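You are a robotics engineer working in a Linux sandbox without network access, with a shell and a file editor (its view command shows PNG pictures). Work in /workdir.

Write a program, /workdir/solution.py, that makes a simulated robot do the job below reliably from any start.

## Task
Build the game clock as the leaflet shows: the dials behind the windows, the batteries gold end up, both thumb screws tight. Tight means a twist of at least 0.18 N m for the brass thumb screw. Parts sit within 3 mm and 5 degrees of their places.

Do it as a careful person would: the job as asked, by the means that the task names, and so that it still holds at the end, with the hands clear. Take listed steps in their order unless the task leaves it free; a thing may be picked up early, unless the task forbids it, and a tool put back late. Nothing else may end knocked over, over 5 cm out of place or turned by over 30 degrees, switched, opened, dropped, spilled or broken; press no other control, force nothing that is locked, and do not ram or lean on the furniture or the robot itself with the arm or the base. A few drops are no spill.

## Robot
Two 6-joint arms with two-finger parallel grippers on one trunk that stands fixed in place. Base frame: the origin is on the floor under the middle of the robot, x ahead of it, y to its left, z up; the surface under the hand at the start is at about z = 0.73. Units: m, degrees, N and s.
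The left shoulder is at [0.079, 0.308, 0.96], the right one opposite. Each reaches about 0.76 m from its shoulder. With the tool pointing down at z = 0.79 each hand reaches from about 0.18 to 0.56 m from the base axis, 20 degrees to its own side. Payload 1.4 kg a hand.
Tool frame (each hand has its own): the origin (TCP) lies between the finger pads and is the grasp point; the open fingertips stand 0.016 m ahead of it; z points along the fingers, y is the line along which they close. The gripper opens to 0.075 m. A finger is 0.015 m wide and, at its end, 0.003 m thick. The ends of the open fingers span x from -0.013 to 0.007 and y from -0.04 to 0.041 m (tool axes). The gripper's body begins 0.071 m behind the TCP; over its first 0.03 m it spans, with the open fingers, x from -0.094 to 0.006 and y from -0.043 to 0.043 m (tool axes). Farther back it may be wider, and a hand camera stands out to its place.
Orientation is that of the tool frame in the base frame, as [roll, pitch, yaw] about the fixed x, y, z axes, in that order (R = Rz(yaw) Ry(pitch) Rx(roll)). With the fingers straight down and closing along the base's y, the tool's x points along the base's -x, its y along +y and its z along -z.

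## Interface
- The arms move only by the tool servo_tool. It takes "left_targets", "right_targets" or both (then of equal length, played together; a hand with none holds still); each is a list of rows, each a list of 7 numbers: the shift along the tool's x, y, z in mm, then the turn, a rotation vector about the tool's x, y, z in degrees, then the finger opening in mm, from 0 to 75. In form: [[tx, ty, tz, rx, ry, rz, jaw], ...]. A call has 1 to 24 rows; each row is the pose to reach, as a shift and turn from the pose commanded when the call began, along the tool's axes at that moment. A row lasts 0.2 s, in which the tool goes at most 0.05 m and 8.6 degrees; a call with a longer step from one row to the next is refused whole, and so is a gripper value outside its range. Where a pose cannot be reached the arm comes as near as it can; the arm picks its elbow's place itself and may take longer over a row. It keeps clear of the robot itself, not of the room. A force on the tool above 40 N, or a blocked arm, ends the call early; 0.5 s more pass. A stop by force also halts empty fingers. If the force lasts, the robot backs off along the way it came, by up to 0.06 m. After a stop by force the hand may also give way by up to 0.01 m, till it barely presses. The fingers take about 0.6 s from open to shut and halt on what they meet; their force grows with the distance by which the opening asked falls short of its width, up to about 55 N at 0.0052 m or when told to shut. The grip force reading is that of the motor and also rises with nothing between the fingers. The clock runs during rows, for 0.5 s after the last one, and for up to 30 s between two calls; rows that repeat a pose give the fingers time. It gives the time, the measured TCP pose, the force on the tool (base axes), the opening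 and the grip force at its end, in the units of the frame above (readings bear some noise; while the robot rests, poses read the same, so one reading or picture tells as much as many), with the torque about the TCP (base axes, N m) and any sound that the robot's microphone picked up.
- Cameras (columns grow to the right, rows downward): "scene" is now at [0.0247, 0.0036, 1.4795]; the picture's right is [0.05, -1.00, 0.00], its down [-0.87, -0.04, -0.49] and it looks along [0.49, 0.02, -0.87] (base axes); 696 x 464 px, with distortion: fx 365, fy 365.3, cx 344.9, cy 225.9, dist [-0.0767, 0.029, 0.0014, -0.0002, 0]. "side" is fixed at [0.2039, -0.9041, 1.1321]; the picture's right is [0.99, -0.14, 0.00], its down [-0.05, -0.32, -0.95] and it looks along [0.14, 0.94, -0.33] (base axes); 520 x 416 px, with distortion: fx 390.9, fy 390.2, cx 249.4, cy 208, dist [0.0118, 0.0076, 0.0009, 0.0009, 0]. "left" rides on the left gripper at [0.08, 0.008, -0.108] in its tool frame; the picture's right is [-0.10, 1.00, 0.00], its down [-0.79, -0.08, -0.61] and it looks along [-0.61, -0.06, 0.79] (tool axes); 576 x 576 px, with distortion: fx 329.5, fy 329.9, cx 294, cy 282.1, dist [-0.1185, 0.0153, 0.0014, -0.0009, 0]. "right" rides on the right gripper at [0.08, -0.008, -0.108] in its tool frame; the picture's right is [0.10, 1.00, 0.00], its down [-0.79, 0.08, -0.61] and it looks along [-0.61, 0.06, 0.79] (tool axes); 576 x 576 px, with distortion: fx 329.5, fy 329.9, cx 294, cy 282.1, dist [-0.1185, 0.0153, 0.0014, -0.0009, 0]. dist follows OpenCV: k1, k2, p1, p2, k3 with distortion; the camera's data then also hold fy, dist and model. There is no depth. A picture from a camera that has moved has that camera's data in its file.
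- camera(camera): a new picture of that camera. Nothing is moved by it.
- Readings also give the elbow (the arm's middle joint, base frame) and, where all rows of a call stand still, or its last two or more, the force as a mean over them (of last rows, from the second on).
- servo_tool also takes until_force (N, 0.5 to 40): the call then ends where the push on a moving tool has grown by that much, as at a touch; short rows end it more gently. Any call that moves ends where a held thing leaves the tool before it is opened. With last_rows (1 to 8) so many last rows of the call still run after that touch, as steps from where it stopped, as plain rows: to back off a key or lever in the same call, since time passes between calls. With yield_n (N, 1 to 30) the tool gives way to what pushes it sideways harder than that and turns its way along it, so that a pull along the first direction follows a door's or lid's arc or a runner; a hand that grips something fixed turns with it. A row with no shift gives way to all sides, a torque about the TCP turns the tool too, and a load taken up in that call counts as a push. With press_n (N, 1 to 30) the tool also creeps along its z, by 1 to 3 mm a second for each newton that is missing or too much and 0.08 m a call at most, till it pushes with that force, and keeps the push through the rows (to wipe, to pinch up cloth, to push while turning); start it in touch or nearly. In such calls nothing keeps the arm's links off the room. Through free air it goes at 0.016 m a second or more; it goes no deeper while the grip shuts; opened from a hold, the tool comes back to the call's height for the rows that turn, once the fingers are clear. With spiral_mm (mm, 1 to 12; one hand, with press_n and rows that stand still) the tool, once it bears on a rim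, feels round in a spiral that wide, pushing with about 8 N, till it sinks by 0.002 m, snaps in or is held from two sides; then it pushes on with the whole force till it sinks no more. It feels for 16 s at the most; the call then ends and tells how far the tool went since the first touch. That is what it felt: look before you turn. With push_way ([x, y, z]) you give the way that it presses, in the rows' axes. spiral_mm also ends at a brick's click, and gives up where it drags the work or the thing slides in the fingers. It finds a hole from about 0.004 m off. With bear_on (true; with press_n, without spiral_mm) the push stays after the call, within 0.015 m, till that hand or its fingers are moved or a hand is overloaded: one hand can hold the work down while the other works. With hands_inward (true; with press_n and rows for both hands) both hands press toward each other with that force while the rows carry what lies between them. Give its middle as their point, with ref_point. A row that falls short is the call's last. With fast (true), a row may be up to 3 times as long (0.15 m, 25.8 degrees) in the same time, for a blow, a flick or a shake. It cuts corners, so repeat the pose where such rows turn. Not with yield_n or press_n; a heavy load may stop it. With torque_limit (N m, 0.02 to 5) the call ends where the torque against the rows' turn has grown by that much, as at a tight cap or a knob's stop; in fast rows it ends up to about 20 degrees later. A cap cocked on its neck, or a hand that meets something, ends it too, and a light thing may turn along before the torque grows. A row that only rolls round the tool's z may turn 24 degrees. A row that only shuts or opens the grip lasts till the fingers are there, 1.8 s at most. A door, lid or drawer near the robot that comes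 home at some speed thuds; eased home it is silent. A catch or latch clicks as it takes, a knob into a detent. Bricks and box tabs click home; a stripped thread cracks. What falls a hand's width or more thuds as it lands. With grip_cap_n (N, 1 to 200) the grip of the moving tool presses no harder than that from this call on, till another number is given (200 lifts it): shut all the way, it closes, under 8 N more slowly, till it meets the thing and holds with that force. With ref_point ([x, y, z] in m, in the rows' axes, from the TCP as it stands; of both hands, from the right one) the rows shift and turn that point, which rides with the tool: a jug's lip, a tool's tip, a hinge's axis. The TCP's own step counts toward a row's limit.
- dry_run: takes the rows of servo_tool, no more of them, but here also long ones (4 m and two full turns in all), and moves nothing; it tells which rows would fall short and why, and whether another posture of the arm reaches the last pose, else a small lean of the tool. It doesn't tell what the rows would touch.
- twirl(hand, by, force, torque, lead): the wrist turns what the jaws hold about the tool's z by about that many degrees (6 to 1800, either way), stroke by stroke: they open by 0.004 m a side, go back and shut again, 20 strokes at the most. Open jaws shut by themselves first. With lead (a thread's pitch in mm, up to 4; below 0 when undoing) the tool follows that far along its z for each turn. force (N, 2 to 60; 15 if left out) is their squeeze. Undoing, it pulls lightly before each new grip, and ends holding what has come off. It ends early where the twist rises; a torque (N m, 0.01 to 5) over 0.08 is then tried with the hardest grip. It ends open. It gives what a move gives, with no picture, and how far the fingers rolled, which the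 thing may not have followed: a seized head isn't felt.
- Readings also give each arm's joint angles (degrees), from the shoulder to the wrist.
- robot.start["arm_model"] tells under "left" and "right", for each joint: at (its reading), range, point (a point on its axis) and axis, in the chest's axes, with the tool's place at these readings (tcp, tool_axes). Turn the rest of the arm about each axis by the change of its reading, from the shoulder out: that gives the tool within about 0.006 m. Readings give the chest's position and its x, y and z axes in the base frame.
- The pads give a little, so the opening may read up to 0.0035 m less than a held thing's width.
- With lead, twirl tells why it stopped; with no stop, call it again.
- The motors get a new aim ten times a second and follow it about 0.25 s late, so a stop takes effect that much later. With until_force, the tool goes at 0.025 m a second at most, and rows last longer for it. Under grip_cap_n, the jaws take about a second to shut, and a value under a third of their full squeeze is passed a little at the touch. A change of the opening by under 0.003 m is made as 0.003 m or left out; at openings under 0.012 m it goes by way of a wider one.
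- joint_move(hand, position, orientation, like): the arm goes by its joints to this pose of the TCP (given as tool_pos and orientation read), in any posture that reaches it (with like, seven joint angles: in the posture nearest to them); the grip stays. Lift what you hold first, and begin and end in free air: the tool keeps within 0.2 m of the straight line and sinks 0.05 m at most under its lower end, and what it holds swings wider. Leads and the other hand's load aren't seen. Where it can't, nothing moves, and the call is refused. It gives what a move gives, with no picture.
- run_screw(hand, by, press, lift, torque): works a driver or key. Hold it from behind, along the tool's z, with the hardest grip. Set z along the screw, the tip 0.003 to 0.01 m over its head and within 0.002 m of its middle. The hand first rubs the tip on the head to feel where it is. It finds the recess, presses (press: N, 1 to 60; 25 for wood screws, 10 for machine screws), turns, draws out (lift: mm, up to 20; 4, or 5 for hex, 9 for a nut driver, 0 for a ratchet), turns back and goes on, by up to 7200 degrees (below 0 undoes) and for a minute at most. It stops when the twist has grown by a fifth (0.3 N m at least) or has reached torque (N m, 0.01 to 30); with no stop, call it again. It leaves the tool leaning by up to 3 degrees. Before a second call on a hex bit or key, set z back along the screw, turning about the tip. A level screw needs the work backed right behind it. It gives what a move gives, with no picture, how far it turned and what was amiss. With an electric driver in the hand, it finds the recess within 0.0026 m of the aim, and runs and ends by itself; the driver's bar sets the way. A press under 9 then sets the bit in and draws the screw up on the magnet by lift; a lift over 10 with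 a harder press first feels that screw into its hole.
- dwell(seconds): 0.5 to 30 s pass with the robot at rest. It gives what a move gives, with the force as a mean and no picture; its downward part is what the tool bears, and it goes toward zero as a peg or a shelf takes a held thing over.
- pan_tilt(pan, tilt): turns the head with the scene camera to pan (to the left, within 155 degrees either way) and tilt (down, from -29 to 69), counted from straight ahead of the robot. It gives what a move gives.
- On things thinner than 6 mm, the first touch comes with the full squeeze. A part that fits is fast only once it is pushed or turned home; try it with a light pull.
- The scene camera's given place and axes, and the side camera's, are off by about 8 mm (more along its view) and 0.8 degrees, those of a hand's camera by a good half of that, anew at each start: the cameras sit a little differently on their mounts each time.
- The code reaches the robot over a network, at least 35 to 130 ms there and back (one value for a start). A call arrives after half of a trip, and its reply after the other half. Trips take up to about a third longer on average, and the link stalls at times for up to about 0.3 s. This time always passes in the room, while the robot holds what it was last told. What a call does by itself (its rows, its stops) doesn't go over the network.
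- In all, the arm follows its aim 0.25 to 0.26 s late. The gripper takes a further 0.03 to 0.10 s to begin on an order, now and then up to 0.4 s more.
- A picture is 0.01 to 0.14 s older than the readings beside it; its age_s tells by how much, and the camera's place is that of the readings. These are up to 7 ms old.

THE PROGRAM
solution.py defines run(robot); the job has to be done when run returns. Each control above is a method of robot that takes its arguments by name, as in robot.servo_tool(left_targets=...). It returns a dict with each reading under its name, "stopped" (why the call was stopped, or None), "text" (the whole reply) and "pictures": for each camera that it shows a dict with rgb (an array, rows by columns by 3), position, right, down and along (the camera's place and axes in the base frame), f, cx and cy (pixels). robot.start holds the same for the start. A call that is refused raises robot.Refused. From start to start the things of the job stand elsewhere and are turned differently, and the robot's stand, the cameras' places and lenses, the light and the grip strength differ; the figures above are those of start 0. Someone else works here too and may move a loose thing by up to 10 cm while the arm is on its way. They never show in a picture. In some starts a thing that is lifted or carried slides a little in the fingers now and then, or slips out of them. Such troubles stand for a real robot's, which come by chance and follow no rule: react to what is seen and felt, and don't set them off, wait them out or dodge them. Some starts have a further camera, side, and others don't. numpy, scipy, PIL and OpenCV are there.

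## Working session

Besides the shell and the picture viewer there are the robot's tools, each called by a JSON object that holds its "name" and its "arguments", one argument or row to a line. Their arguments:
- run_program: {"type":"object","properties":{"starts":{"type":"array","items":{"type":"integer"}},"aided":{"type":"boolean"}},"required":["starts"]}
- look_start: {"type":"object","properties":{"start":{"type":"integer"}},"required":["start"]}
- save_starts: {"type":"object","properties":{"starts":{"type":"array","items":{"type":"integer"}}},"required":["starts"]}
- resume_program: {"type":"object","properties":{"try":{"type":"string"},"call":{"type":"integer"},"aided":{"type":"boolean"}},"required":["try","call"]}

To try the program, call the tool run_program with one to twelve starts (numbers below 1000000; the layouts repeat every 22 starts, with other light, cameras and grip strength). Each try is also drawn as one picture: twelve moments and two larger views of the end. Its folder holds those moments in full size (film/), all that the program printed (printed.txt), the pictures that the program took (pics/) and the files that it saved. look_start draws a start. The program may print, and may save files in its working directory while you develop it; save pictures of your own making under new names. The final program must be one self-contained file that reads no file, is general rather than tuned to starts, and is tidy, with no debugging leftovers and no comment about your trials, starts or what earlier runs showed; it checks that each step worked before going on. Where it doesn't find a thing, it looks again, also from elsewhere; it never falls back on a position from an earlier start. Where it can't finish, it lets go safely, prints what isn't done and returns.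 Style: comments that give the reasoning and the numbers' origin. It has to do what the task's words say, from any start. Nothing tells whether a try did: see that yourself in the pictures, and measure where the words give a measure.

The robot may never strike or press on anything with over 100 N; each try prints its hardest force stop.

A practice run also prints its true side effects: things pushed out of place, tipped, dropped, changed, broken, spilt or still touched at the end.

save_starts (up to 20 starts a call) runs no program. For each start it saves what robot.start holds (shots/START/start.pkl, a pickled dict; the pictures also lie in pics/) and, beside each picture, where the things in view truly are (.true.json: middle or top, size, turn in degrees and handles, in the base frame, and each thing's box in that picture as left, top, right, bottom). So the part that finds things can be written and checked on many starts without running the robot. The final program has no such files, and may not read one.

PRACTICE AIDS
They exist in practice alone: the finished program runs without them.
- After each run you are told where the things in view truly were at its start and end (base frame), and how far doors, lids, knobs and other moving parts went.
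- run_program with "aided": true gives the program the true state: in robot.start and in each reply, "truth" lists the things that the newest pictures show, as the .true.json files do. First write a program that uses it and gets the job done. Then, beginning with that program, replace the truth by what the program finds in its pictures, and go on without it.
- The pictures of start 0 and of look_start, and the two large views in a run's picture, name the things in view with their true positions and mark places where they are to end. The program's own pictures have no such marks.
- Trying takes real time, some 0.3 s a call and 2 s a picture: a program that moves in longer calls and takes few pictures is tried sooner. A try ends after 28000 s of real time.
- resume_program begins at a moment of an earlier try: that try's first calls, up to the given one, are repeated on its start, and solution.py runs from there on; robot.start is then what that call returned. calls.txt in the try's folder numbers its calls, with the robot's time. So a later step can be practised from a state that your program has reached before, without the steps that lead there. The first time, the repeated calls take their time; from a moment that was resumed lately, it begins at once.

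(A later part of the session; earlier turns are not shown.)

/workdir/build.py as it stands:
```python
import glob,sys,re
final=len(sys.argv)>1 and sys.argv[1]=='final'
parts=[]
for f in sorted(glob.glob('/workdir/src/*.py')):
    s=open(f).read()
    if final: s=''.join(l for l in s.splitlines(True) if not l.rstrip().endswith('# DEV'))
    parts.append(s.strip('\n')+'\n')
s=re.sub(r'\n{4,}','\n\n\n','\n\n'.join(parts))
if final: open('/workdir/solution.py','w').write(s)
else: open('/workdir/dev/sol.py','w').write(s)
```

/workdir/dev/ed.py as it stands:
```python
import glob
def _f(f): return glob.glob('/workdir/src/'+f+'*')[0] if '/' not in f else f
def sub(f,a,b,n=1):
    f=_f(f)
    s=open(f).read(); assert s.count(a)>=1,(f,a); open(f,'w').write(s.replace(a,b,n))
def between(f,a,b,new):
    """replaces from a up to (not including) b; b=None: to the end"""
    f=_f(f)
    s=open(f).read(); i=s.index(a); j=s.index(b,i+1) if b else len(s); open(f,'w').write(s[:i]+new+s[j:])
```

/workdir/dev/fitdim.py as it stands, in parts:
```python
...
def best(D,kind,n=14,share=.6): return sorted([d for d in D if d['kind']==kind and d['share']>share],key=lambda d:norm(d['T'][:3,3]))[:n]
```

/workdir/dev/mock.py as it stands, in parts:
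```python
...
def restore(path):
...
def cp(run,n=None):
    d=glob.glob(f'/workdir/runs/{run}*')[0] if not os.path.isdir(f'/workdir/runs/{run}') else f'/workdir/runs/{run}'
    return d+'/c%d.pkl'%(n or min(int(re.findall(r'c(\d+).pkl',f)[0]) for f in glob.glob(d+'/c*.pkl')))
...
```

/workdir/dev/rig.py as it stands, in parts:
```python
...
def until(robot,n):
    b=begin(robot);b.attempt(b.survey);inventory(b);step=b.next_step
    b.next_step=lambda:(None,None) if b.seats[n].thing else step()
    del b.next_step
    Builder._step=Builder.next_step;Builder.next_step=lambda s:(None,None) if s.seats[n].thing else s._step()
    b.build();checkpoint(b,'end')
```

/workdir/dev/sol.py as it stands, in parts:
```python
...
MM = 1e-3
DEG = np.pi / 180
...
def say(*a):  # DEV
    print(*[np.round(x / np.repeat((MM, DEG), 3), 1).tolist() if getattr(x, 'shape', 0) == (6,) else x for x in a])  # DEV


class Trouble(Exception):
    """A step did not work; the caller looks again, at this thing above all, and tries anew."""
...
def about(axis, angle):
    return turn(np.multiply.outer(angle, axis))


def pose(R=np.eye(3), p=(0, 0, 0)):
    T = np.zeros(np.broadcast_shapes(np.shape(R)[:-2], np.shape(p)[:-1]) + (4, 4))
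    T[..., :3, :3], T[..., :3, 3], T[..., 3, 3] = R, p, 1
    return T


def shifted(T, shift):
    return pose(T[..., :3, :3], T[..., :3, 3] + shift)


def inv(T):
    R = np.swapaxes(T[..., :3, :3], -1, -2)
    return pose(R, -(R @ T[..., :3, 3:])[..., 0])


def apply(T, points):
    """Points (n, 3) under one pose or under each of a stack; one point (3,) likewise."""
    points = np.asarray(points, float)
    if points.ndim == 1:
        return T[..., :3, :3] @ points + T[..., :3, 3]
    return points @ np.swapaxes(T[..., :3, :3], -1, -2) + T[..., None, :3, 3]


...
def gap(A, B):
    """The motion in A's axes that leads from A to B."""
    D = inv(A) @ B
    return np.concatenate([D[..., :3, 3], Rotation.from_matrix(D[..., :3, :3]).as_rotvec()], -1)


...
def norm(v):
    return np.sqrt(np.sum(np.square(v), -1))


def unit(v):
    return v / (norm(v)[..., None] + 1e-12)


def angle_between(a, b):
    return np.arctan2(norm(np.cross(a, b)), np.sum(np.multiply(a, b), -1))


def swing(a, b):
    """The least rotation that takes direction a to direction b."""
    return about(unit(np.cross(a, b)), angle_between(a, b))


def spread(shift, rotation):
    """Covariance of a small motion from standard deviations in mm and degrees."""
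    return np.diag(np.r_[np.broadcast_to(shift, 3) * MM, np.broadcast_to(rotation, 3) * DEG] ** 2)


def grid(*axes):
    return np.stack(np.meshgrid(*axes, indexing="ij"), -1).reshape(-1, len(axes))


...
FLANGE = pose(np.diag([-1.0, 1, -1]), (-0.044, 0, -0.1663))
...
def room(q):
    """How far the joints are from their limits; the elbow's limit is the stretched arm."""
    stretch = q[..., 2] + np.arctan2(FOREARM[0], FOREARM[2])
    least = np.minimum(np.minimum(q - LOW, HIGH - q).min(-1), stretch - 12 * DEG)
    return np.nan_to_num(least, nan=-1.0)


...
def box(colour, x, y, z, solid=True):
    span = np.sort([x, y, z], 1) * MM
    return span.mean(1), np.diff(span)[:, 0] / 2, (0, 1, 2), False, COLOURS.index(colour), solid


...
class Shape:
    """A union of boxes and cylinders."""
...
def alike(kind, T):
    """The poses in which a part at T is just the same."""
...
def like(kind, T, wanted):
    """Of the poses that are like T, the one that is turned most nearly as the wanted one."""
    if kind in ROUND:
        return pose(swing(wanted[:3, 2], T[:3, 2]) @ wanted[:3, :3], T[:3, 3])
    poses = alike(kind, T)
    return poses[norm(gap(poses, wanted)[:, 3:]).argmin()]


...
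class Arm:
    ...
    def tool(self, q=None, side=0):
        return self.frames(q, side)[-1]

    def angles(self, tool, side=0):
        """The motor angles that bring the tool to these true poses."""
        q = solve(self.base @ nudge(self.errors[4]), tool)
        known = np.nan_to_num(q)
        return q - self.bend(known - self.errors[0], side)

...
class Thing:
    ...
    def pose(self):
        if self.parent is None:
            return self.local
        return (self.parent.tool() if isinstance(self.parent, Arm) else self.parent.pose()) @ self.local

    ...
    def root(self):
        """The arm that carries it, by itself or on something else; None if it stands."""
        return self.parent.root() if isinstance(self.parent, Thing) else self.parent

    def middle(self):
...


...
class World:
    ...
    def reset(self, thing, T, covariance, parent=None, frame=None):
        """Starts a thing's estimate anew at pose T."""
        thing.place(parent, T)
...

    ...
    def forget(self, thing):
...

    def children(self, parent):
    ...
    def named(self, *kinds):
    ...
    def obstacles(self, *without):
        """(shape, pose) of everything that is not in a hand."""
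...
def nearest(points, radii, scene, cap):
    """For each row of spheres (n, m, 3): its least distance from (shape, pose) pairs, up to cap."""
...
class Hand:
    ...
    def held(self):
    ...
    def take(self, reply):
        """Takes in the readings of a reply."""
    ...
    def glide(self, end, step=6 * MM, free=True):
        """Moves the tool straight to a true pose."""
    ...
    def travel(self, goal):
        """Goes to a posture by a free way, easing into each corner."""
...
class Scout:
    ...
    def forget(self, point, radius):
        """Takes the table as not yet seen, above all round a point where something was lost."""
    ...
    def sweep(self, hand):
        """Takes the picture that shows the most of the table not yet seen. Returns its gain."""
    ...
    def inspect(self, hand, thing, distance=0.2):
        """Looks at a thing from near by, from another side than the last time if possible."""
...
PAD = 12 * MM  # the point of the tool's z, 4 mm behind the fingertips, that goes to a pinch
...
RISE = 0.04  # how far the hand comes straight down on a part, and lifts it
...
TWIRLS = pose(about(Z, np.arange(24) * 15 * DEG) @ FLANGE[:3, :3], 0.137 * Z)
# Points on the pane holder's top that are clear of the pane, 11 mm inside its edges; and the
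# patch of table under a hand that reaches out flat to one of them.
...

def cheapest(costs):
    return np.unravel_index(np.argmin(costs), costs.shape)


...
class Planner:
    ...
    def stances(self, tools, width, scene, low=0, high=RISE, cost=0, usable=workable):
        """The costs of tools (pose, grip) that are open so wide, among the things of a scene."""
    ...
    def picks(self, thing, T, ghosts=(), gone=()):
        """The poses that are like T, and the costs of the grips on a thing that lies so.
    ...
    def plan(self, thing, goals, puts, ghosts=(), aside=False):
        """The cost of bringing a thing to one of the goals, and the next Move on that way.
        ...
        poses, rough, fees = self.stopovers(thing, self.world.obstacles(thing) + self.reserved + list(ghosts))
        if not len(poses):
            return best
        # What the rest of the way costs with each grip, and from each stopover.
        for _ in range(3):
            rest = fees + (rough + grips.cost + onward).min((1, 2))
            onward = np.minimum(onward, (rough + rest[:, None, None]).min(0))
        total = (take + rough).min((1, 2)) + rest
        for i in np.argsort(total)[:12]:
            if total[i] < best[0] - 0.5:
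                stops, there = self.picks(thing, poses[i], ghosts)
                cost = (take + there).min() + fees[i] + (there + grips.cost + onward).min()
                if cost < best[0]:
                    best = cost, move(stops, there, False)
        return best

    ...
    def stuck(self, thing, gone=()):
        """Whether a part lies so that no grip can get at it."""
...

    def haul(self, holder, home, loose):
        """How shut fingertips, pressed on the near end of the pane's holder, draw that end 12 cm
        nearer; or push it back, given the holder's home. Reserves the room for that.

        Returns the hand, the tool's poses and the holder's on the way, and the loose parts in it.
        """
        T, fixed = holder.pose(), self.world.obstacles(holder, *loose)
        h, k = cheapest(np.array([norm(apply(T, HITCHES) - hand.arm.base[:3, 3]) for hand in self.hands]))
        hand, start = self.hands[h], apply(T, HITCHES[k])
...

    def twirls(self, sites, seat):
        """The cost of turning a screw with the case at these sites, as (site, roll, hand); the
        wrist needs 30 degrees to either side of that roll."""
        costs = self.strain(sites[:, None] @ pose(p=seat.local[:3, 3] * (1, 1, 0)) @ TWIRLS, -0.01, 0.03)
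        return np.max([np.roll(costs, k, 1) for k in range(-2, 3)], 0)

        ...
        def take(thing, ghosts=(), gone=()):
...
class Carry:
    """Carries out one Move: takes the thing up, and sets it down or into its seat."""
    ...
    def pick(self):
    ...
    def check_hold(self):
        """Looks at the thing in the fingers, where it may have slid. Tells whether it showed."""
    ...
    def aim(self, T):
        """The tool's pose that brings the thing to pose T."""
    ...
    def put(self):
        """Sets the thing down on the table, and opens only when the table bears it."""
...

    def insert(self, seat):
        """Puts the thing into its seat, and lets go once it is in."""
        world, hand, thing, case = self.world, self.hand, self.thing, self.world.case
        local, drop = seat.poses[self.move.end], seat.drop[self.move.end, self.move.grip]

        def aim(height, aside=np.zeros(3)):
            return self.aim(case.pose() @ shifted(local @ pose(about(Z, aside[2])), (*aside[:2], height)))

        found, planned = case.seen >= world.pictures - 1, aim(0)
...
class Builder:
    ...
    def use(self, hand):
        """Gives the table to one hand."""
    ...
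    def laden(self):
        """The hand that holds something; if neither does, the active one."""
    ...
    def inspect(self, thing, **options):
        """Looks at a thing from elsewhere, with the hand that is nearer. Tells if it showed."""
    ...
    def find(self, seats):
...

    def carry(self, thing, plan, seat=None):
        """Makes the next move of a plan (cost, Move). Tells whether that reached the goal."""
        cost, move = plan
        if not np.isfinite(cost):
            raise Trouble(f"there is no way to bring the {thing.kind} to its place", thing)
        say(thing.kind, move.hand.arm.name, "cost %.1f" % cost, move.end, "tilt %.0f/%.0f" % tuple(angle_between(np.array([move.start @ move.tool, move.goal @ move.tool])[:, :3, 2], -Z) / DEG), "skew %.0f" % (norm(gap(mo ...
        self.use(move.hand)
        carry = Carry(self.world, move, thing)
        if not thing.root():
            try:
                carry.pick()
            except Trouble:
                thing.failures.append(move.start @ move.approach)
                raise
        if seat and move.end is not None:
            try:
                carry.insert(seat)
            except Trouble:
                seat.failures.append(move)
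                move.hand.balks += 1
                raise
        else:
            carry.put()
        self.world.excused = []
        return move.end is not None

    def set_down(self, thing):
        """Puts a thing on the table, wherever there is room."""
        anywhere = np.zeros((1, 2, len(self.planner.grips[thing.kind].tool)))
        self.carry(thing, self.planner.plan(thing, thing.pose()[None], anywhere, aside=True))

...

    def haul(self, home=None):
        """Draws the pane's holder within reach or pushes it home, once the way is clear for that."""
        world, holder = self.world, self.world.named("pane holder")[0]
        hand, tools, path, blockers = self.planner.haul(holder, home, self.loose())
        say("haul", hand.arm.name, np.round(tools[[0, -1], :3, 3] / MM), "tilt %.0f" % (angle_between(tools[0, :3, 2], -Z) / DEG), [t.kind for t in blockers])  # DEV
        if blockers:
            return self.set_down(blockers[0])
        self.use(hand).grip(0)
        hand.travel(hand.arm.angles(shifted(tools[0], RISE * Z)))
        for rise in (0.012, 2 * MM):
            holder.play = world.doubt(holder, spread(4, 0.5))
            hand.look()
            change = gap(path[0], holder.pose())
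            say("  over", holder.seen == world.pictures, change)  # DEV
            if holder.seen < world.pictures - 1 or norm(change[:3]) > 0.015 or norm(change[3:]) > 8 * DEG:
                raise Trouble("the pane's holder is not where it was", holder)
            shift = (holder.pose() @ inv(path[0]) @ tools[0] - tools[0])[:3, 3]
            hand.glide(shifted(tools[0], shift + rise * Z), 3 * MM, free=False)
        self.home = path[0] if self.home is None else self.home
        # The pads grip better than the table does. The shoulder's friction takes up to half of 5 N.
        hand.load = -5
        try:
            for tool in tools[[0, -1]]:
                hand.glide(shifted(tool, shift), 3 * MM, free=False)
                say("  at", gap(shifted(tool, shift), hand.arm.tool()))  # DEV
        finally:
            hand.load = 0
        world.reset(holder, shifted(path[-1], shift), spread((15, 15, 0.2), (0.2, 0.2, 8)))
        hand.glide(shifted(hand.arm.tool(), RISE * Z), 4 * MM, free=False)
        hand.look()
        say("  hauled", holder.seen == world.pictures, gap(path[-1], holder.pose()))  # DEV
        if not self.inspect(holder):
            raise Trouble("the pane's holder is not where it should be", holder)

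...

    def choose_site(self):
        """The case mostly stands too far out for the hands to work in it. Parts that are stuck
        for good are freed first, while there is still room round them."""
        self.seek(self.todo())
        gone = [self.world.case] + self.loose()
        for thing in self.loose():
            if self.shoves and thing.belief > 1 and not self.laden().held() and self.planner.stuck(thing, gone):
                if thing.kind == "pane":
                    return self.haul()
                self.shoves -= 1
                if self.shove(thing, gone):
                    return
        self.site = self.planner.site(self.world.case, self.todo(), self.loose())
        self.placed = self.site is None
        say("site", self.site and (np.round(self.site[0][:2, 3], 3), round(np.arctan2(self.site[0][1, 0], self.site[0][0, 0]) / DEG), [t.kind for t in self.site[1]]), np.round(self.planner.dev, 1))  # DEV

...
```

```bash
cd /workdir; cat src/65_looking.py; cat src/00_head.py
```

```text
# -------------------------------------------------------------------------------- looking

class Scout:
    """Chooses where to look from, out of a pool of postures whose camera faces downward."""

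    def __init__(self, world, hands):
        self.world, self.hands, self.pool = world, hands, {}
        for hand in hands:
            # Swing, shoulder, elbow, the hand's pitch, its lean and its roll.
            q = world.rng.uniform((-100, -25, -65, -70, -50, -112), (100, 85, 60, 30, 50, 112), (20000, 6)) * DEG
            q[:, 3] -= q[:, 1] + q[:, 2]
            T = hand.arm.tool(q)
            x, y, z = T[:, :3, 3].T
            self.pool[hand] = q[(room(q) > 10 * DEG) & (x > 0.15) & (z > TABLE + 0.06) & (z < TABLE + 0.42) &
                                (np.hypot(x - hand.arm.base[0, 3], y - hand.arm.base[1, 3]) > 0.18) &
                                ((T @ hand.arm.eye())[:, 2, 2] < -0.3)]
        ground = world.ground
        cells = ground.points.reshape(*ground.SIZE, 3)[::3, ::3]
        self.spots = cells[(ground.reach[::3, ::3] < 0.85) & (cells[..., 0] > 0.1)] + 0.015 * Z
        self.covered, self.lure = np.zeros(len(self.spots)), 1.0

    def postures(self, hand):
        """Those of the pool that keep wrist and camera off the walls."""
        ground, q = self.world.ground, self.pool[hand]
        frames = hand.arm.frames(q)
        points = np.stack([frames[3], frames[-1], frames[-1] @ hand.arm.eye()])[..., :3, 3]
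        return q[ground.at(ground.room, points).min(0) > 0.08]

    def quality(self, hand, q, points, scene=None):
        """How well points show from postures: 1 from 0.3 m straight above, 0 if not at all."""
        arm = hand.arm
        cameras = arm.tool(q) @ arm.eye()
        seen = apply(inv(cameras), points)
        shows = ~lookup(cv2.dilate(arm.mask(hand.jaw, 15).astype(np.uint8), np.ones((41, 41))) > 0,
                        arm.lens.project(seen))
        for camera, rays, clear in zip(cameras, seen, shows) if scene else ():
            rays = rays[clear]
            depth = cast([(shape, inv(camera) @ T) for shape, T in scene], rays / rays[:, 2:])[0]
            clear[clear] = depth > rays[:, 2]
        distance = norm(seen)
        steep = np.clip((cameras[:, None, 2, 3] - points[:, 2]) / distance * 1.4, 0, 1)
        return shows * steep * 0.3 / np.maximum(distance, 0.15)

    def go(self, hand, q, scores, floor, clearance=0.025):
        """Takes a hand to the best of these postures that it can get to. Returns that one."""
        order = np.argsort(-scores)[:40]
        order = order[scores[order] > 0]
        if not len(order):
            return None
        low = hand.spheres(hand.arm, q[order], hand.jaw)
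        fine = (low[0][..., 2] - low[1]).min(1) > TABLE + floor
        fine &= hand.clearance(q[order], carried=hand.burden()) > clearance
        for i in order[fine][:4]:
            if hand.route(hand.arm.q, q[i], hand.burden()):
                hand.travel(q[i])
                return q[i]
        return None

    def forget(self, point, radius):
        """Takes the table as not yet seen, above all round a point where something was lost."""
        self.covered[:] = 0
        self.lure = 0.05 + np.exp(-(norm((self.spots - point)[:, :2]) / radius) ** 2)

    def sweep(self, hand):
        """Takes the picture that shows the most of the table not yet seen. Returns its gain."""
        world, ground = self.world, self.world.ground
        beyond = (ground.at(ground.inside, self.spots) < 0) * ground.at(ground.strange, self.spots)
        # Where no table shows and no part is known, there is something to be made out.
        riddle = (ground.at(ground.apart, self.spots) < 0.01) & (ground.at(ground.inside, self.spots) > 0.02) & \
            (ground.at(ground.reach, self.spots) < 0.72)
        want = self.lure * (0.25 ** (self.covered + beyond) + 2 * riddle * 0.6 ** self.covered)
        q = world.rng.permutation(self.postures(hand))[:1000]
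        # Until all is known, the hand stays well above the tallest part.
        q = q[hand.arm.tool(q)[:, 2, 3] > TABLE + 0.19]
        effort = 1 + 0.1 * np.abs(q - hand.arm.q).max(1)
        q = q[np.argsort(-(np.minimum(self.quality(hand, q, self.spots), 1) ** 2 @ want) / effort)[:40]]
        tall = [(t.shape, t.pose()) for t in world.named("case", "closed case", "movement") if not isinstance(t.parent, Thing)]
        gains = np.minimum(self.quality(hand, q, self.spots, tall), 1) ** 2
        if self.go(hand, q, gains @ want / (1 + 0.1 * np.abs(q - hand.arm.q).max(1)), 0.16) is None:
            return 0
        hand.look()
        gain = np.minimum(self.quality(hand, hand.arm.q[None], self.spots, tall)[0], 1) ** 2
        self.covered += gain
        return gain @ want

    def inspect(self, hand, thing, distance=0.2):
        """Looks at a thing from near by, from another side than the last time if possible."""
        world, arm = self.world, hand.arm
        points = apply(thing.pose(), thing.shape.skin[::len(thing.shape.skin) // 25])
        q = self.postures(hand)
        way = (arm.tool(q) @ arm.eye())[:, :3, 3] - thing.middle()
        near = np.exp(-(np.log(norm(way) / (distance + 0.6 * thing.shape.radius)) / 0.45) ** 2)
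        near *= np.clip(angle_between(way, arm.camera()[:3, 3] - thing.middle()) / (35 * DEG), 0.3, 1)
        near *= unit(way)[:, 2].clip(0) ** 0.5
        order = np.argsort(-np.nan_to_num(near) * (self.quality(hand, q, points[::4]) > 0).mean(1) ** 3)[:40]
        others = [(t.shape, t.pose()) for t in world.things if t is not thing and t.kind != "pane"]
        share = (self.quality(hand, q[order], points, others) > 0).mean(1)
        scores = near[order] * share ** 3 * (share > 0.5) / (1 + 0.1 * np.abs(q[order] - arm.q).max(1))
        if self.go(hand, q[order], scores, 0.03) is None:
            return False
        hand.look()
        return thing.seen == world.pictures
"""Build the game clock with two soft arms and their hand cameras.

The arms' readings are degrees off and their joints stick, so nothing is done blind:

* every part has a solid model that is fitted to the edges in the hand cameras' pictures;
* one Kalman filter holds the poses of all parts together with the errors of both arms;
* grips and paths are searched against those models;
* a part is put into its hole by light, measured pecks, and is looked at afterwards.

Lengths are in metres and angles in radians, except in the part drawings (mm).
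"""
import cv2
import numpy as np
from scipy.linalg import block_diag
from scipy.ndimage import map_coordinates
from scipy.spatial.transform import Rotation

MM = 1e-3
DEG = np.pi / 180
TABLE = 0.73  # height of the table top, as the task gives it
X, Y, Z = np.eye(3)


def say(*a):  # DEV
    print(*[np.round(x / np.repeat((MM, DEG), 3), 1).tolist() if getattr(x, 'shape', 0) == (6,) else x for x in a])  # DEV


class Trouble(Exception):
    """A step did not work; the caller looks again, at this thing above all, and tries anew."""

    def __init__(self, message, thing=None):
        super().__init__(message)
        self.thing = thing


class Stopped(Trouble):
    """A move ended early."""
```

```bash
cd /workdir/dev; cat > e1.py <<'E'
from ed import *
between('75','# Points on the pane holder','def cheapest','''# The shut hand with its fingertips at the origin, pointing down and out to any way, at any roll.
SHOVES = np.array([pose(about(Z, way) @ about(Y, -lean) @ about(Z, roll) @ FLANGE[:3, :3]) @ pose(p=-16 * MM * Z)
                   for way, lean, roll in grid(range(0, 360, 45), (0, 12, 26, 40), range(0, 360, 30)) * DEG])
# The rocker as a hook, hanging down and out along x with its lower end at the origin; and the
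# patch of table under the hand that holds it so.
HOOKS = np.vstack([alike("rocker", pose(about(Z, way) @ about(Y, -lean)) @ pose(p=np.array([50, 0, -4]) * MM))
                   for way, lean in grid((-20, -10, 0, 10, 20), (90, 100, 110, 120)) * DEG])
LANE = Shape([box("dark", (-330, 30), (-115, 115), (-13, -11))])


''')
between('75','    def haul(self','    def twirls','''    def haul(self, holder, home, hook, loose):
        """How the rocker, held as a hook, swings the near end of the pane's holder toward the
        robot; or back, given the holder's home. Fingertips would only slide over the holder.

        Returns the hook's poses (step, goal), the costs of the grips for each goal, the holder's
        last pose, and the loose parts in the way. Reserves the room for all that.
        """
        world, grips, ends = self.world, self.grips["rocker"], alike("pane", holder.pose())
        h, k = cheapest(np.array([norm(apply(ends, 0.095 * X) - hand.arm.base[:3, 3]) for hand in self.hands]))
        hand, T, shares = self.hands[h], ends[k], np.linspace(0, 1, 5)
        x, y, _ = apply(inv(T), hand.arm.base[:3, 3] if home is None else T[:3, 3] + like("pane", home, T)[:3, 0])
        # The pane can be pinched once it points at the shoulder within about 25 degrees.
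        angle = np.arctan2(y, x) if home is not None else np.sign(y) * np.clip(
            np.arctan2(abs(y), x) - 25 * DEG, 20 * DEG, 55 * DEG)
        # Pushed sideways at one end, a bar turns about a point 0.2 of its length beyond its middle.
        path = T @ pose(about(Z, shares * angle), -0.038 * X) @ pose(p=0.038 * X)
        # The hook starts 10 mm off the holder's side, and creeps away from its corner.
        spots = np.c_[85 - 10 * shares, -np.sign(y) * (41 - 9 * shares), 13 + 0 * shares] * MM
        points = np.array([apply(at, spot) for at, spot in zip(path, spots)])
        lanes = pose(swing(X, unit((points - hand.arm.base[:3, 3]) * (1, 1, 0))), points)
        way, outline = lanes[:, None] @ HOOKS, self.outline("pane holder", path)
        tools, fixed = way[:, :, None] @ grips.tool, world.obstacles(holder, *loose)
        scenes = [[(holder.shape, at)] + [(t.shape, at @ t.local) for t in world.children(holder)] for at in path]
        body = apply(way[0], hook.shape.body)
        cost = np.where(nearest(body, np.zeros(body.shape[1]), scenes[0], 0.01) > 2 * MM, 0, np.inf)[:, None]
        for step, scene in zip(tools, scenes):
            cost = self.stances(step, grips.width, fixed + scene, cost=cost, usable=lambda t: t[..., 2, 2] < 0)[:, h]
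        goal, g = np.nonzero(np.isfinite(cost))
        if not len(g) or nearest(outline, np.zeros(outline.shape[1]), fixed, 0.01).min() < 3 * MM:
            raise Trouble("there is no way to move the pane's holder", holder)
        spheres = hand.spheres(hand.arm, hand.arm.angles(tools[:, goal, g].reshape(-1, 4, 4)), 0.012)
        loose = [t for t in loose if t.parent is None and t is not hook]
        meets = np.zeros((len(loose), len(g)), bool)
        for thing, row in zip(loose, meets):
            scene = [(thing.shape, thing.pose())]
            row[:] = np.minimum(nearest(*spheres, scene, 0.02).reshape(len(path), -1).min(0),
                                nearest(outline, np.zeros(outline.shape[1]), scene, 0.02).min()) < 0.012
        costs = np.full((len(HOOKS), 2, len(grips.tool)), np.inf)
        costs[goal, h, g] = np.where(meets.any(0), np.inf, cost[goal, g] / len(path))
        self.reserved = [(LANE, lanes[0]), (LANE, lanes[-1])] + [(holder.shape, at) for at in path]
        blockers = meets[:, np.argmin(cost[goal, g] + 100 * meets.sum(0))]
        return way, costs, path[-1], [t for t, blocks in zip(loose, blockers) if blocks]

''')
sub('80','''    def insert(self, seat):''','''    def sweep(self, poses):
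        """Leads the thing down into the first of these poses, through the others, and up again."""
        self.hand.travel(self.arm.angles(self.aim(shifted(poses[0], RISE * Z))))
        self.check_hold()
        for T in (*poses, shifted(poses[-1], RISE * Z)):
            self.hand.glide(self.aim(T), 3 * MM, free=False)
            say("  swept", (self.arm.tool() - self.aim(T))[:3, 3] / MM)  # DEV

    def insert(self, seat):''')
between('85','    def carry(self','    def set_down','''    def take(self, thing, plan):
        """Begins the next move of a plan (cost, Move) by taking the thing up. Returns its Carry."""
        cost, move = plan
        if not np.isfinite(cost):
            raise Trouble(f"there is no way to bring the {thing.kind} to its place", thing)
        say(thing.kind, move.hand.arm.name, "cost %.1f" % cost, move.end, "tilt %.0f/%.0f" % tuple(angle_between(np.array([move.start @ move.tool, move.goal @ move.tool])[:, :3, 2], -Z) / DEG), "skew %.0f" % (norm(gap(move.tool, move.approach)[3:]) / DEG), "t", move.hand.reply["time_s"])  # DEV
        self.use(move.hand)
        carry = Carry(self.world, move, thing)
        if not thing.root():
            try:
                carry.pick()
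            except Trouble:
                thing.failures.append(move.start @ move.approach)
                raise
        return carry

    def carry(self, thing, plan, seat=None):
        """Makes the next move of a plan. Tells whether that reached the goal."""
        carry, move = self.take(thing, plan), plan[1]
        if seat and move.end is not None:
            try:
                carry.insert(seat)
            except Trouble:
                seat.failures.append(move)
                move.hand.balks += 1
                raise
        else:
            carry.put()
        self.world.excused = []
        return move.end is not None

''')
between('85','    def haul(self','    def choose_site','''    def haul(self, home=None):
        """Makes one move toward swinging the pane's holder within reach, or back to its home."""
        self.find([seat for seat in self.seats if seat.kind == "rocker"])
        world, holder, hook = self.world, self.world.named("pane holder")[0], self.world.named("rocker")[0]
        if not self.inspect(holder):
            raise Trouble("the pane's holder is not where it was", holder)
        way, costs, end, blockers = self.planner.haul(holder, home, hook, self.loose())
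        say("haul", np.round(way[[0, -1], 0, :3, 3] / MM).tolist(), np.isfinite(costs).sum(), [t.kind for t in blockers])  # DEV
        if blockers:
            return self.set_down(blockers[0])
        carry = self.take(hook, self.planner.plan(hook, way[0], costs))
        if carry.move.end is None:
            return carry.put()
        self.home = holder.pose() if self.home is None else self.home
        carry.sweep(way[:, carry.move.end])
        world.reset(holder, like("pane", end, holder.pose()), spread((15, 15, 0.2), (0.2, 0.2, 8)))
        self.set_down(hook)
        self.inspect(holder)
        say("  hauled", holder.seen == world.pictures, gap(like("pane", end, holder.pose()), holder.pose()))  # DEV

    def put_back(self):
        """Makes one move to turn the pane's holder back to within half of the task's 30 degrees."""
        self.hauls += 1
        T = self.world.named("pane holder")[0].pose()
        say("  off", gap(like("pane", self.home, T), T))  # DEV
        if norm(gap(like("pane", self.home, T), T)[3:]) < 15 * DEG:
            self.home, self.planner.reserved = None, []
        else:
            self.haul(self.home)

''')
sub('85','''            if self.shoves and thing.belief > 1 and not self.laden().held() and self.planner.stuck(thing, gone):
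                if thing.kind == "pane":
                    return self.haul()
''','''            sure = (thing.parent or thing).belief > 1 if not thing.root() else False
            if self.shoves and sure and not self.laden().held() and self.planner.stuck(thing, gone):
                if thing.kind == "pane":
                    return self.haul()
''')
sub('85','''            sure = (thing.parent or thing).belief > 1 if not thing.root() else False
            if self.shoves and sure and not self.laden().held() and self.planner.stuck(thing, gone):
''','''            idle = self.shoves and not self.laden().held()
            if idle and (thing.parent or thing).belief > 1 and self.planner.stuck(thing, gone):
''')
E
python e1.py; cd ..; python build.py; cd dev; time python mock.py 050_start19:69 2>&1 | cut -c1-200
```

```text
##### 050_start19 ['FALSE holder [0.66 0.29 0.74] b4', 'FALSE pane holder [0.81 0.13 0.74] b4']
case right cost 8.0 None tilt 40/40 skew 0 t 147.1
case right cost 0.0 0 tilt 10/10 skew 0 t 176.5
Trouble: there is no way to bring the pane to its place.
Trouble: operands could not be broadcast together with remapped shapes [original->remapped]: (5,1,5,4,4)->(5,1,5,newaxis,newaxis) (80,4,4)->(80,newaxis,newaxis)  and requested shape (4,4).
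Traceback (most recent call last):
  File "/workdir/dev/sol.py", line 3168, in attempt
    return move()
  File "/workdir/dev/sol.py", line 2990, in choose_site
    return self.haul()
           ~~~~~~~~~^^
  File "/workdir/dev/sol.py", line 2957, in haul
    way, costs, end, blockers = self.planner.haul(holder, home, hook, self.loose())
                                ~~~~~~~~~~~~~~~~~^^^^^^^^^^^^^^^^^^^^^^^^^^^^^^^^^^
  File "/workdir/dev/sol.py", line 2285, in haul
    way, outline = lanes[:, None] @ HOOKS, self.outline("pane holder", path)
                   ~~~~~~~~~~~~~~~^~~~~~~
ValueError: operands could not be broadcast together with remapped shapes [original->remapped]: (5,1,5,4,4)->(5,1,5,newaxis,newaxis) (80,4,4)->(80,newaxis,newaxis)  and requested shape (4,4)
CRASH
Trouble: operands could not be broadcast together with remapped shapes [original->remapped]: (5,1,5,4,4)->(5,1,5,newaxis,newaxis) (80,4,4)->(80,newaxis,newaxis)  and requested shape (4,4).
Traceback (most recent call last):
  File "/workdir/dev/sol.py", line 3168, in attempt
    return move()
  File "/workdir/dev/sol.py", line 2990, in choose_site
    return self.haul()
           ~~~~~~~~~^^
  File "/workdir/dev/sol.py", line 2957, in haul
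    way, costs, end, blockers = self.planner.haul(holder, home, hook, self.loose())
                                ~~~~~~~~~~~~~~~~~^^^^^^^^^^^^^^^^^^^^^^^^^^^^^^^^^^
  File "/workdir/dev/sol.py", line 2285, in haul
    way, outline = lanes[:, None] @ HOOKS, self.outline("pane holder", path)
                   ~~~~~~~~~~~~~~~^~~~~~~
ValueError: operands could not be broadcast together with remapped shapes [original->remapped]: (5,1,5,4,4)->(5,1,5,newaxis,newaxis) (80,4,4)->(80,newaxis,newaxis)  and requested shape (4,4)
CRASH
Trouble: operands could not be broadcast together with remapped shapes [original->remapped]: (5,1,5,4,4)->(5,1,5,newaxis,newaxis) (80,4,4)->(80,newaxis,newaxis)  and requested shape (4,4).
Traceback (most recent call last):
  File "/workdir/dev/sol.py", line 3168, in attempt
    return move()
  File "/workdir/dev/sol.py", line 2990, in choose_site
    return self.haul()
           ~~~~~~~~~^^
  File "/workdir/dev/sol.py", line 2957, in haul
    way, costs, end, blockers = self.planner.haul(holder, home, hook, self.loose())
                                ~~~~~~~~~~~~~~~~~^^^^^^^^^^^^^^^^^^^^^^^^^^^^^^^^^^
  File "/workdir/dev/sol.py", line 2285, in haul
    way, outline = lanes[:, None] @ HOOKS, self.outline("pane holder", path)
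                   ~~~~~~~~~~~~~~~^~~~~~~
ValueError: operands could not be broadcast together with remapped shapes [original->remapped]: (5,1,5,4,4)->(5,1,5,newaxis,newaxis) (80,4,4)->(80,newaxis,newaxis)  and requested shape (4,4)
CRASH
Trouble: operands could not be broadcast together with remapped shapes [original->remapped]: (5,1,5,4,4)->(5,1,5,newaxis,newaxis) (80,4,4)->(80,newaxis,newaxis)  and requested shape (4,4).
Traceback (most recent call last):
  File "/workdir/dev/sol.py", line 3168, in attempt
    return move()
  File "/workdir/dev/sol.py", line 2990, in choose_site
    return self.haul()
           ~~~~~~~~~^^
  File "/workdir/dev/sol.py", line 2957, in haul
    way, costs, end, blockers = self.planner.haul(holder, home, hook, self.loose())
                                ~~~~~~~~~~~~~~~~~^^^^^^^^^^^^^^^^^^^^^^^^^^^^^^^^^^
  File "/workdir/dev/sol.py", line 2285, in haul
    way, outline = lanes[:, None] @ HOOKS, self.outline("pane holder", path)
                   ~~~~~~~~~~~~~~~^~~~~~~
ValueError: operands could not be broadcast together with remapped shapes [original->remapped]: (5,1,5,4,4)->(5,1,5,newaxis,newaxis) (80,4,4)->(80,newaxis,newaxis)  and requested shape (4,4)
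CRASH
Trouble: operands could not be broadcast together with remapped shapes [original->remapped]: (5,1,5,4,4)->(5,1,5,newaxis,newaxis) (80,4,4)->(80,newaxis,newaxis)  and requested shape (4,4).
Traceback (most recent call last):
  File "/workdir/dev/sol.py", line 3168, in attempt
    return move()
  File "/workdir/dev/sol.py", line 2990, in choose_site
    return self.haul()
           ~~~~~~~~~^^
  File "/workdir/dev/sol.py", line 2957, in haul
    way, costs, end, blockers = self.planner.haul(holder, home, hook, self.loose())
                                ~~~~~~~~~~~~~~~~~^^^^^^^^^^^^^^^^^^^^^^^^^^^^^^^^^^
  File "/workdir/dev/sol.py", line 2285, in haul
    way, outline = lanes[:, None] @ HOOKS, self.outline("pane holder", path)
                   ~~~~~~~~~~~~~~~^~~~~~~
ValueError: operands could not be broadcast together with remapped shapes [original->remapped]: (5,1,5,4,4)->(5,1,5,newaxis,newaxis) (80,4,4)->(80,newaxis,newaxis)  and requested shape (4,4)
CRASH
Trouble: operands could not be broadcast together with remapped shapes [original->remapped]: (5,1,5,4,4)->(5,1,5,newaxis,newaxis) (80,4,4)->(80,newaxis,newaxis)  and requested shape (4,4).
Traceback (most recent call last):
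  File "/workdir/dev/sol.py", line 3168, in attempt
    return move()
  File "/workdir/dev/sol.py", line 2990, in choose_site
    return self.haul()
           ~~~~~~~~~^^
  File "/workdir/dev/sol.py", line 2957, in haul
    way, costs, end, blockers = self.planner.haul(holder, home, hook, self.loose())
                                ~~~~~~~~~~~~~~~~~^^^^^^^^^^^^^^^^^^^^^^^^^^^^^^^^^^
  File "/workdir/dev/sol.py", line 2285, in haul
    way, outline = lanes[:, None] @ HOOKS, self.outline("pane holder", path)
                   ~~~~~~~~~~~~~~~^~~~~~~
ValueError: operands could not be broadcast together with remapped shapes [original->remapped]: (5,1,5,4,4)->(5,1,5,newaxis,newaxis) (80,4,4)->(80,newaxis,newaxis)  and requested shape (4,4)
CRASH
Trouble: operands could not be broadcast together with remapped shapes [original->remapped]: (5,1,5,4,4)->(5,1,5,newaxis,newaxis) (80,4,4)->(80,newaxis,newaxis)  and requested shape (4,4).
Traceback (most recent call last):
  File "/workdir/dev/sol.py", line 3168, in attempt
    return move()
  File "/workdir/dev/sol.py", line 2990, in choose_site
    return self.haul()
           ~~~~~~~~~^^
  File "/workdir/dev/sol.py", line 2957, in haul
    way, costs, end, blockers = self.planner.haul(holder, home, hook, self.loose())
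                                ~~~~~~~~~~~~~~~~~^^^^^^^^^^^^^^^^^^^^^^^^^^^^^^^^^^
  File "/workdir/dev/sol.py", line 2285, in haul
    way, outline = lanes[:, None] @ HOOKS, self.outline("pane holder", path)
                   ~~~~~~~~~~~~~~~^~~~~~~
ValueError: operands could not be broadcast together with remapped shapes [original->remapped]: (5,1,5,4,4)->(5,1,5,newaxis,newaxis) (80,4,4)->(80,newaxis,newaxis)  and requested shape (4,4)
CRASH
Trouble: operands could not be broadcast together with remapped shapes [original->remapped]: (5,1,5,4,4)->(5,1,5,newaxis,newaxis) (80,4,4)->(80,newaxis,newaxis)  and requested shape (4,4).
Traceback (most recent call last):
  File "/workdir/dev/sol.py", line 3168, in attempt
    return move()
  File "/workdir/dev/sol.py", line 2990, in choose_site
    return self.haul()
           ~~~~~~~~~^^
  File "/workdir/dev/sol.py", line 2957, in haul
    way, costs, end, blockers = self.planner.haul(holder, home, hook, self.loose())
                                ~~~~~~~~~~~~~~~~~^^^^^^^^^^^^^^^^^^^^^^^^^^^^^^^^^^
  File "/workdir/dev/sol.py", line 2285, in haul
    way, outline = lanes[:, None] @ HOOKS, self.outline("pane holder", path)
                   ~~~~~~~~~~~~~~~^~~~~~~
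ValueError: operands could not be broadcast together with remapped shapes [original->remapped]: (5,1,5,4,4)->(5,1,5,newaxis,newaxis) (80,4,4)->(80,newaxis,newaxis)  and requested shape (4,4)
CRASH
Giving up on choosing its place.
Not done: the pane is not in; the movement is not in; the movement is not in; the rocker is not in; the battery is not in; the battery is not in; the top is not in; the black plunger is not in; the wh
cpu 16
real	0m27.899s
user	0m26.994s
sys	0m0.608s
```

```bash
cd /workdir/dev; cat > e2.py <<'E'
from ed import *
sub('75','''        lanes = pose(swing(X, unit((points - hand.arm.base[:3, 3]) * (1, 1, 0))), points)
''','''        out = points - hand.arm.base[:3, 3]
        lanes = pose(about(Z, np.arctan2(out[:, 1], out[:, 0])), points)
''')
E
python e2.py; cd ..; python build.py; cd dev; cat > h2.py <<'E'
from mock import *
b=restore(cp('050_start19',69));w=b.world;P=b.planner
print(w.case,b.shoves,[(t.kind,t.belief,t.parent and t.parent.belief) for t in b.loose()])
pane=w.named('pane')[0]
w.case=w.named('case')[0]
gone=[w.case]+b.loose()
c=P.picks(pane,pane.pose(),gone=gone)[1];print(np.isfinite(c).sum(),P.stuck(pane,gone))
for v,h,g in np.argwhere(np.isfinite(c)): print(v,h,g,c[v,h,g],P.grips['pane'].tool[g])
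E
python h2.py
```

```text
<sol.Thing object at 0x7f3cfb992510> 4 [('movement', 4, None), ('battery', 4, None), ('screw', 4, None), ('screw', 4, None), ('top', 4, None), ('movement', 4, None), ('rocker', 4, None), ('battery', 4, None), ('white plunger', 4, None), ('pane', 1, 4), ('black plunger', 3, None)]
0 True
```

```bash
cd /workdir/dev; time python mock.py 050_start19 2>&1 | cut -c1-200 | head -50
```

```text
##### 050_start19 ['FALSE holder [0.66 0.29 0.74] b4', 'FALSE pane holder [0.81 0.13 0.74] b4']
haul [[809.0, 35.0, 793.0], [723.0, 108.0, 793.0]] 0 ['movement']
movement left cost 4.8 None tilt 40/40 skew 0 t 123.9
haul [[809.0, 35.0, 793.0], [723.0, 108.0, 793.0]] 22 []
rocker left cost 1.6 56 tilt 30/80 skew 0 t 154.10000000000002
Trouble: there is no way to bring the rocker to its place.
rocker left cost 6.7 None tilt 80/30 skew 0 t 193.90000000000003
site (array([ 0.32, -0.36]), -105, ['top']) [  26.1   26.1 1067.1]
top right cost 4.0 None tilt 10/10 skew 0 t 159.70000000000002
case right cost 5.4 0 tilt 40/40 skew 0 t 185.30000000000004
pane left cost 3.0 0 tilt 55/55 skew 0 t 212.70000000000005
haul [[698.0, 178.0, 793.0], [748.0, 76.0, 793.0]] 628 []
rocker left cost 1.0 16 tilt 10/80 skew 0 t 258.1000000000001
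rocker left cost 6.1 None tilt 80/10 skew 0 t 295.3000000000002
movement right cost 0.0 0 tilt 0/0 skew 0 t 221.50000000000006
movement right cost 1.8 0 tilt 30/30 skew 0 t 257.1000000000001
rocker right cost 0.6 0 tilt 0/0 skew 0 t 290.1000000000001
battery right cost 0.5 6 tilt 0/0 skew 0 t 315.90000000000015
battery right cost 2.0 3 tilt 50/50 skew 0 t 340.9000000000002
top right cost 0.0 0 tilt 0/0 skew 0 t 366.7000000000003
black plunger left cost 1.5 2 tilt 55/55 skew 0 t 318.9000000000002
white plunger right cost 0.0 0 tilt 0/0 skew 0 t 389.30000000000035
screw right cost 1.6 5 tilt 18/50 skew 0 t 410.7000000000004
screw right cost 3.1 3 tilt 17/55 skew 0 t 429.90000000000043
twirl right tilt 0 stroke 150 t 457.1000000000005
twirl right tilt 0 stroke 150 t 481.90000000000055
The clock is built; its screws took over 0.39 and 0.39 N m.
cpu 53
real	1m4.415s
user	1m1.397s
sys	0m2.902s
```

```bash
cd /workdir/dev; cat > e3.py <<'E'
from ed import *
sub('75','''        for i in np.argsort(total)[:12]:
            if total[i] < best[0] - 0.5:
''','''        for n, i in enumerate(np.argsort(total)[:60]):
            if total[i] < best[0] - 0.5 and (n < 12 or np.isinf(best[0])):
''')
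E
python e3.py; cd ..; python build.py; cd dev; cat > h2.py <<'E'
from mock import *
for run,n in (('050_start19',153),('050_start41',None),('050_start63',None)):
    b=restore(cp(run,n));w=b.world;P=b.planner
    w.case=w.named('case')[0]
    holder,hook=w.named('pane holder')[0],w.named('rocker')[0]
    for t in w.named('movement'):
        if t.middle()[0]>.6: w.forget(t)
    t0=time.time();way,c,end,bl=P.haul(holder,None,hook,b.loose());print(run,time.time()-t0,[t.kind for t in bl])
    G=np.repeat(grid((-20,-10,0,10,20),(0,10,20,30)),4,0);g_=P.grips['rocker']
    for v,h,g in np.argwhere(np.isfinite(c)):
        if v%4: continue
        T=way[0,v]@g_.tool[g];q=b.hands[h].arm.angles(T)
        print(G[v],'%.2f'%c[v,h,g],'pinch',apply(g_.tool[g],PAD*Z)/MM,'lean %.0f'%(angle_between(T[:3,2],-Z)/DEG),q/DEG,'room %.0f'%(room(q)/DEG))
E
python h2.py
```

```text
050_start19 0.33170342445373535 []
[ 0 10] 0.38 pinch [36.86  0.    7.35] lean 80 [ -19.25   85.75  -57.6  -109.84   -0.93    1.03] room 7
[10 20] 0.11 pinch [36.  0.  5.] lean 80 [ -22.59   82.17  -49.17 -114.36   12.22    3.43] room 15
[10 20] 0.08 pinch [37.25  0.    7.17] lean 80 [ -22.64   81.07  -46.95 -115.47   12.27    3.44] room 17
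[10 30] 0.10 pinch [36.  0.  5.] lean 70 [-22.54  79.91 -52.57 -98.42  11.54   5.69] room 12
[10 30] 0.06 pinch [37.92  0.    6.61] lean 70 [-22.59  78.65 -50.18 -99.55  11.59   5.71] room 14
050_start41 0.3070981502532959 []
[ 0 10] 0.38 pinch [36.86  0.    7.35] lean 80 [ -19.24   85.76  -57.7  -109.8    -0.92    0.83] room 7
[10 20] 0.10 pinch [36.  0.  5.] lean 80 [ -22.58   82.14  -49.19 -114.37   12.23    3.23] room 15
[10 20] 0.08 pinch [37.25  0.    7.17] lean 80 [ -22.63   81.04  -46.97 -115.49   12.28    3.24] room 17
[10 30] 0.10 pinch [36.  0.  5.] lean 70 [-22.53  79.88 -52.6  -98.43  11.56   5.48] room 12
[10 30] 0.06 pinch [37.92  0.    6.61] lean 70 [-22.58  78.62 -50.2  -99.56  11.61   5.5 ] room 14
050_start63 0.35710740089416504 []
[ 0 10] 0.36 pinch [36.86  0.    7.35] lean 80 [ -19.29   85.82  -57.88 -109.71   -0.91    1.22] room 6
[10 20] 0.12 pinch [36.  0.  5.] lean 80 [ -22.63   82.14  -49.24 -114.35   12.23    3.63] room 15
[10 20] 0.09 pinch [37.25  0.    7.17] lean 80 [ -22.68   81.02  -47.   -115.47   12.28    3.64] room 17
[10 30] 0.11 pinch [36.  0.  5.] lean 70 [-22.57  79.91 -52.71 -98.38  11.56   5.86] room 12
[10 30] 0.07 pinch [37.92  0.    6.61] lean 70 [-22.63  78.64 -50.29 -99.52  11.6    5.88] room 14
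```

```bash
cd /workdir; cat > solution.py <<'E'
import os; os.environ['OMP_NUM_THREADS']='1'; os.environ['OPENBLAS_NUM_THREADS']='1'
import sys; sys.path.insert(0,'/workdir/dev')
from rig import *
def run(robot): until(robot,1)
E
```

```text
(no output)
```

{"name": "run_program", "arguments": {
  "starts": [19,41,63]
}}

```text
start 19: the program ran to its end; ended at 665 s after 316 calls; force stops 0; side effects: none; picture: runs/052_start19/film.png
truly, at the start (base frame, m): wooden clock case middle [0.629, -0.109, 0.782], turned 11.0 degrees; clear dial pane middle [0.805, 0.131, 0.778], turned -116.0 degrees; clock movement middle [0.639, 0.116, 0.768], turned 9.0 degrees; blue battery middle [0.509, 0.197, 0.755], turned -87.0 degrees; black clock plunger middle [0.734, 0.276, 0.75], turned -86.0 degrees; clock movement middle [0.53, 0.008, 0.768], turned -142.0 degrees; blue battery middle [0.406, -0.081, 0.755], turned 92.0 degrees; white clock plunger middle [0.507, -0.295, 0.75], turned 159.0 degrees; orange rocker bar middle [0.333, 0.002, 0.734], turned -104.0 degrees; wooden clock top middle [0.357, -0.33, 0.745], turned 44.0 degrees; brass thumb screw middle [0.444, 0.128, 0.739], turned 6.0 degrees; brass thumb screw middle [0.454, -0.042, 0.739], turned 129.0 degrees; small parts holder middle [0.233, -0.134, 0.741], turned -135.0 degrees; rocker rest middle [0.47, 0.053, 0.736], turned -135.0 degrees
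truly, at the end (base frame, m): wooden clock case middle [0.371, -0.216, 0.782], turned -75.0 degrees; clear dial pane middle [0.343, -0.223, 0.785], turned 105.0 degrees; clock movement middle [0.348, -0.178, 0.784], turned -75.0 degrees; blue battery middle [0.509, 0.197, 0.755], turned -87.0 degrees; black clock plunger middle [0.734, 0.276, 0.75], turned -86.0 degrees; clock movement middle [0.53, 0.008, 0.768], turned -142.0 degrees; blue battery middle [0.406, -0.081, 0.755], turned 92.0 degrees; white clock plunger middle [0.507, -0.295, 0.75], turned 159.0 degrees; orange rocker bar middle [0.361, -0.002, 0.734], turned -120.0 degrees; wooden clock top middle [0.458, -0.541, 0.745], turned -90.0 degrees; brass thumb screw middle [0.444, 0.128, 0.739], turned 6.0 degrees; brass thumb screw middle [0.454, -0.042, 0.739], turned 129.0 degrees; small parts holder middle [0.233, -0.134, 0.741], turned -135.0 degrees; rocker rest middle [0.47, 0.053, 0.736], turned -135.0 degrees
1x the rocker lies otherwise than it seemed. | 1x the case can't be made out from above it.

start 41: the program ran to its end; ended at 709 s after 327 calls; force stops 0; side effects: none; picture: runs/052_start41/film.png
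truly, at the start (base frame, m): wooden clock case middle [0.629, -0.109, 0.782], turned 11.0 degrees; clear dial pane middle [0.805, 0.131, 0.778], turned -116.0 degrees; clock movement middle [0.639, 0.116, 0.768], turned 9.0 degrees; blue battery middle [0.509, 0.197, 0.755], turned -87.0 degrees; black clock plunger middle [0.734, 0.276, 0.75], turned -86.0 degrees; clock movement middle [0.53, 0.008, 0.768], turned -142.0 degrees; blue battery middle [0.406, -0.081, 0.755], turned 92.0 degrees; white clock plunger middle [0.507, -0.295, 0.75], turned 159.0 degrees; orange rocker bar middle [0.333, 0.002, 0.734], turned -104.0 degrees; wooden clock top middle [0.357, -0.33, 0.745], turned 44.0 degrees; brass thumb screw middle [0.444, 0.128, 0.739], turned 6.0 degrees; brass thumb screw middle [0.454, -0.042, 0.739], turned 129.0 degrees; small parts holder middle [0.233, -0.134, 0.741], turned -135.0 degrees; rocker rest middle [0.47, 0.053, 0.736], turned -135.0 degrees
truly, at the end (base frame, m): wooden clock case middle [0.248, -0.285, 0.782], turned 60.0 degrees; clear dial pane middle [0.272, -0.299, 0.785], turned 60.0 degrees; clock movement middle [0.235, -0.327, 0.784], turned 60.0 degrees; blue battery middle [0.509, 0.197, 0.755], turned -87.0 degrees; black clock plunger middle [0.734, 0.276, 0.75], turned -86.0 degrees; clock movement middle [0.53, 0.008, 0.768], turned -142.0 degrees; blue battery middle [0.406, -0.081, 0.755], turned 92.0 degrees; white clock plunger middle [0.507, -0.295, 0.75], turned 159.0 degrees; orange rocker bar middle [0.337, -0.019, 0.734], turned 0.0 degrees; wooden clock top middle [0.357, -0.33, 0.745], turned 44.0 degrees; brass thumb screw middle [0.444, 0.128, 0.739], turned 6.0 degrees; brass thumb screw middle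 [0.454, -0.042, 0.739], turned 129.0 degrees; small parts holder middle [0.233, -0.134, 0.741], turned -135.0 degrees
1x the rocker lies otherwise than it seemed. | 9x there is no way to bring the rocker to its place.

start 63: the program ran to its end; ended at 878 s after 436 calls; force stops 0; side effects: none; picture: runs/052_start63/film.png
truly, at the start (base frame, m): wooden clock case middle [0.629, -0.109, 0.782], turned 11.0 degrees; clear dial pane middle [0.805, 0.131, 0.778], turned -116.0 degrees; clock movement middle [0.639, 0.116, 0.768], turned 9.0 degrees; blue battery middle [0.509, 0.197, 0.755], turned -87.0 degrees; black clock plunger middle [0.734, 0.276, 0.75], turned -86.0 degrees; clock movement middle [0.53, 0.008, 0.768], turned -142.0 degrees; blue battery middle [0.406, -0.081, 0.755], turned 92.0 degrees; white clock plunger middle [0.507, -0.295, 0.75], turned 159.0 degrees; orange rocker bar middle [0.333, 0.002, 0.734], turned -104.0 degrees; wooden clock top middle [0.357, -0.33, 0.745], turned 44.0 degrees; brass thumb screw middle [0.444, 0.128, 0.739], turned 6.0 degrees; brass thumb screw middle [0.454, -0.042, 0.739], turned 129.0 degrees; small parts holder middle [0.233, -0.134, 0.741], turned -135.0 degrees; rocker rest middle [0.47, 0.053, 0.736], turned -135.0 degrees
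truly, at the end (base frame, m): wooden clock case middle [0.247, -0.274, 0.782], turned -120.0 degrees; clear dial pane middle [0.222, -0.259, 0.785], turned 61.0 degrees; clock movement middle [0.258, -0.23, 0.784], turned -119.0 degrees; blue battery middle [0.509, 0.197, 0.755], turned -87.0 degrees; black clock plunger middle [0.734, 0.276, 0.75], turned -86.0 degrees; clock movement middle [0.53, 0.008, 0.768], turned -142.0 degrees; blue battery middle [0.406, -0.081, 0.755], turned 92.0 degrees; white clock plunger middle [0.507, -0.295, 0.75], turned 159.0 degrees; orange rocker bar middle [0.341, -0.021, 0.734], turned -180.0 degrees; wooden clock top middle [0.357, -0.33, 0.745], turned 44.0 degrees; brass thumb screw middle [0.444, 0.128, 0.739], turned 6.0 degrees; brass thumb screw middle [0.454, -0.042, 0.739], turned 129.0 degrees; small parts holder middle [0.233, -0.134, 0.741], turned -135.0 degrees; rocker rest middle [0.47, 0.053, 0.736], turned -135.0 degrees
1x the hand does not get down to the pane. | 2x the case is not where it was. | 1x there is no way to bring the pane to its place. | 4x there is no way to bring the rocker to its place.
```

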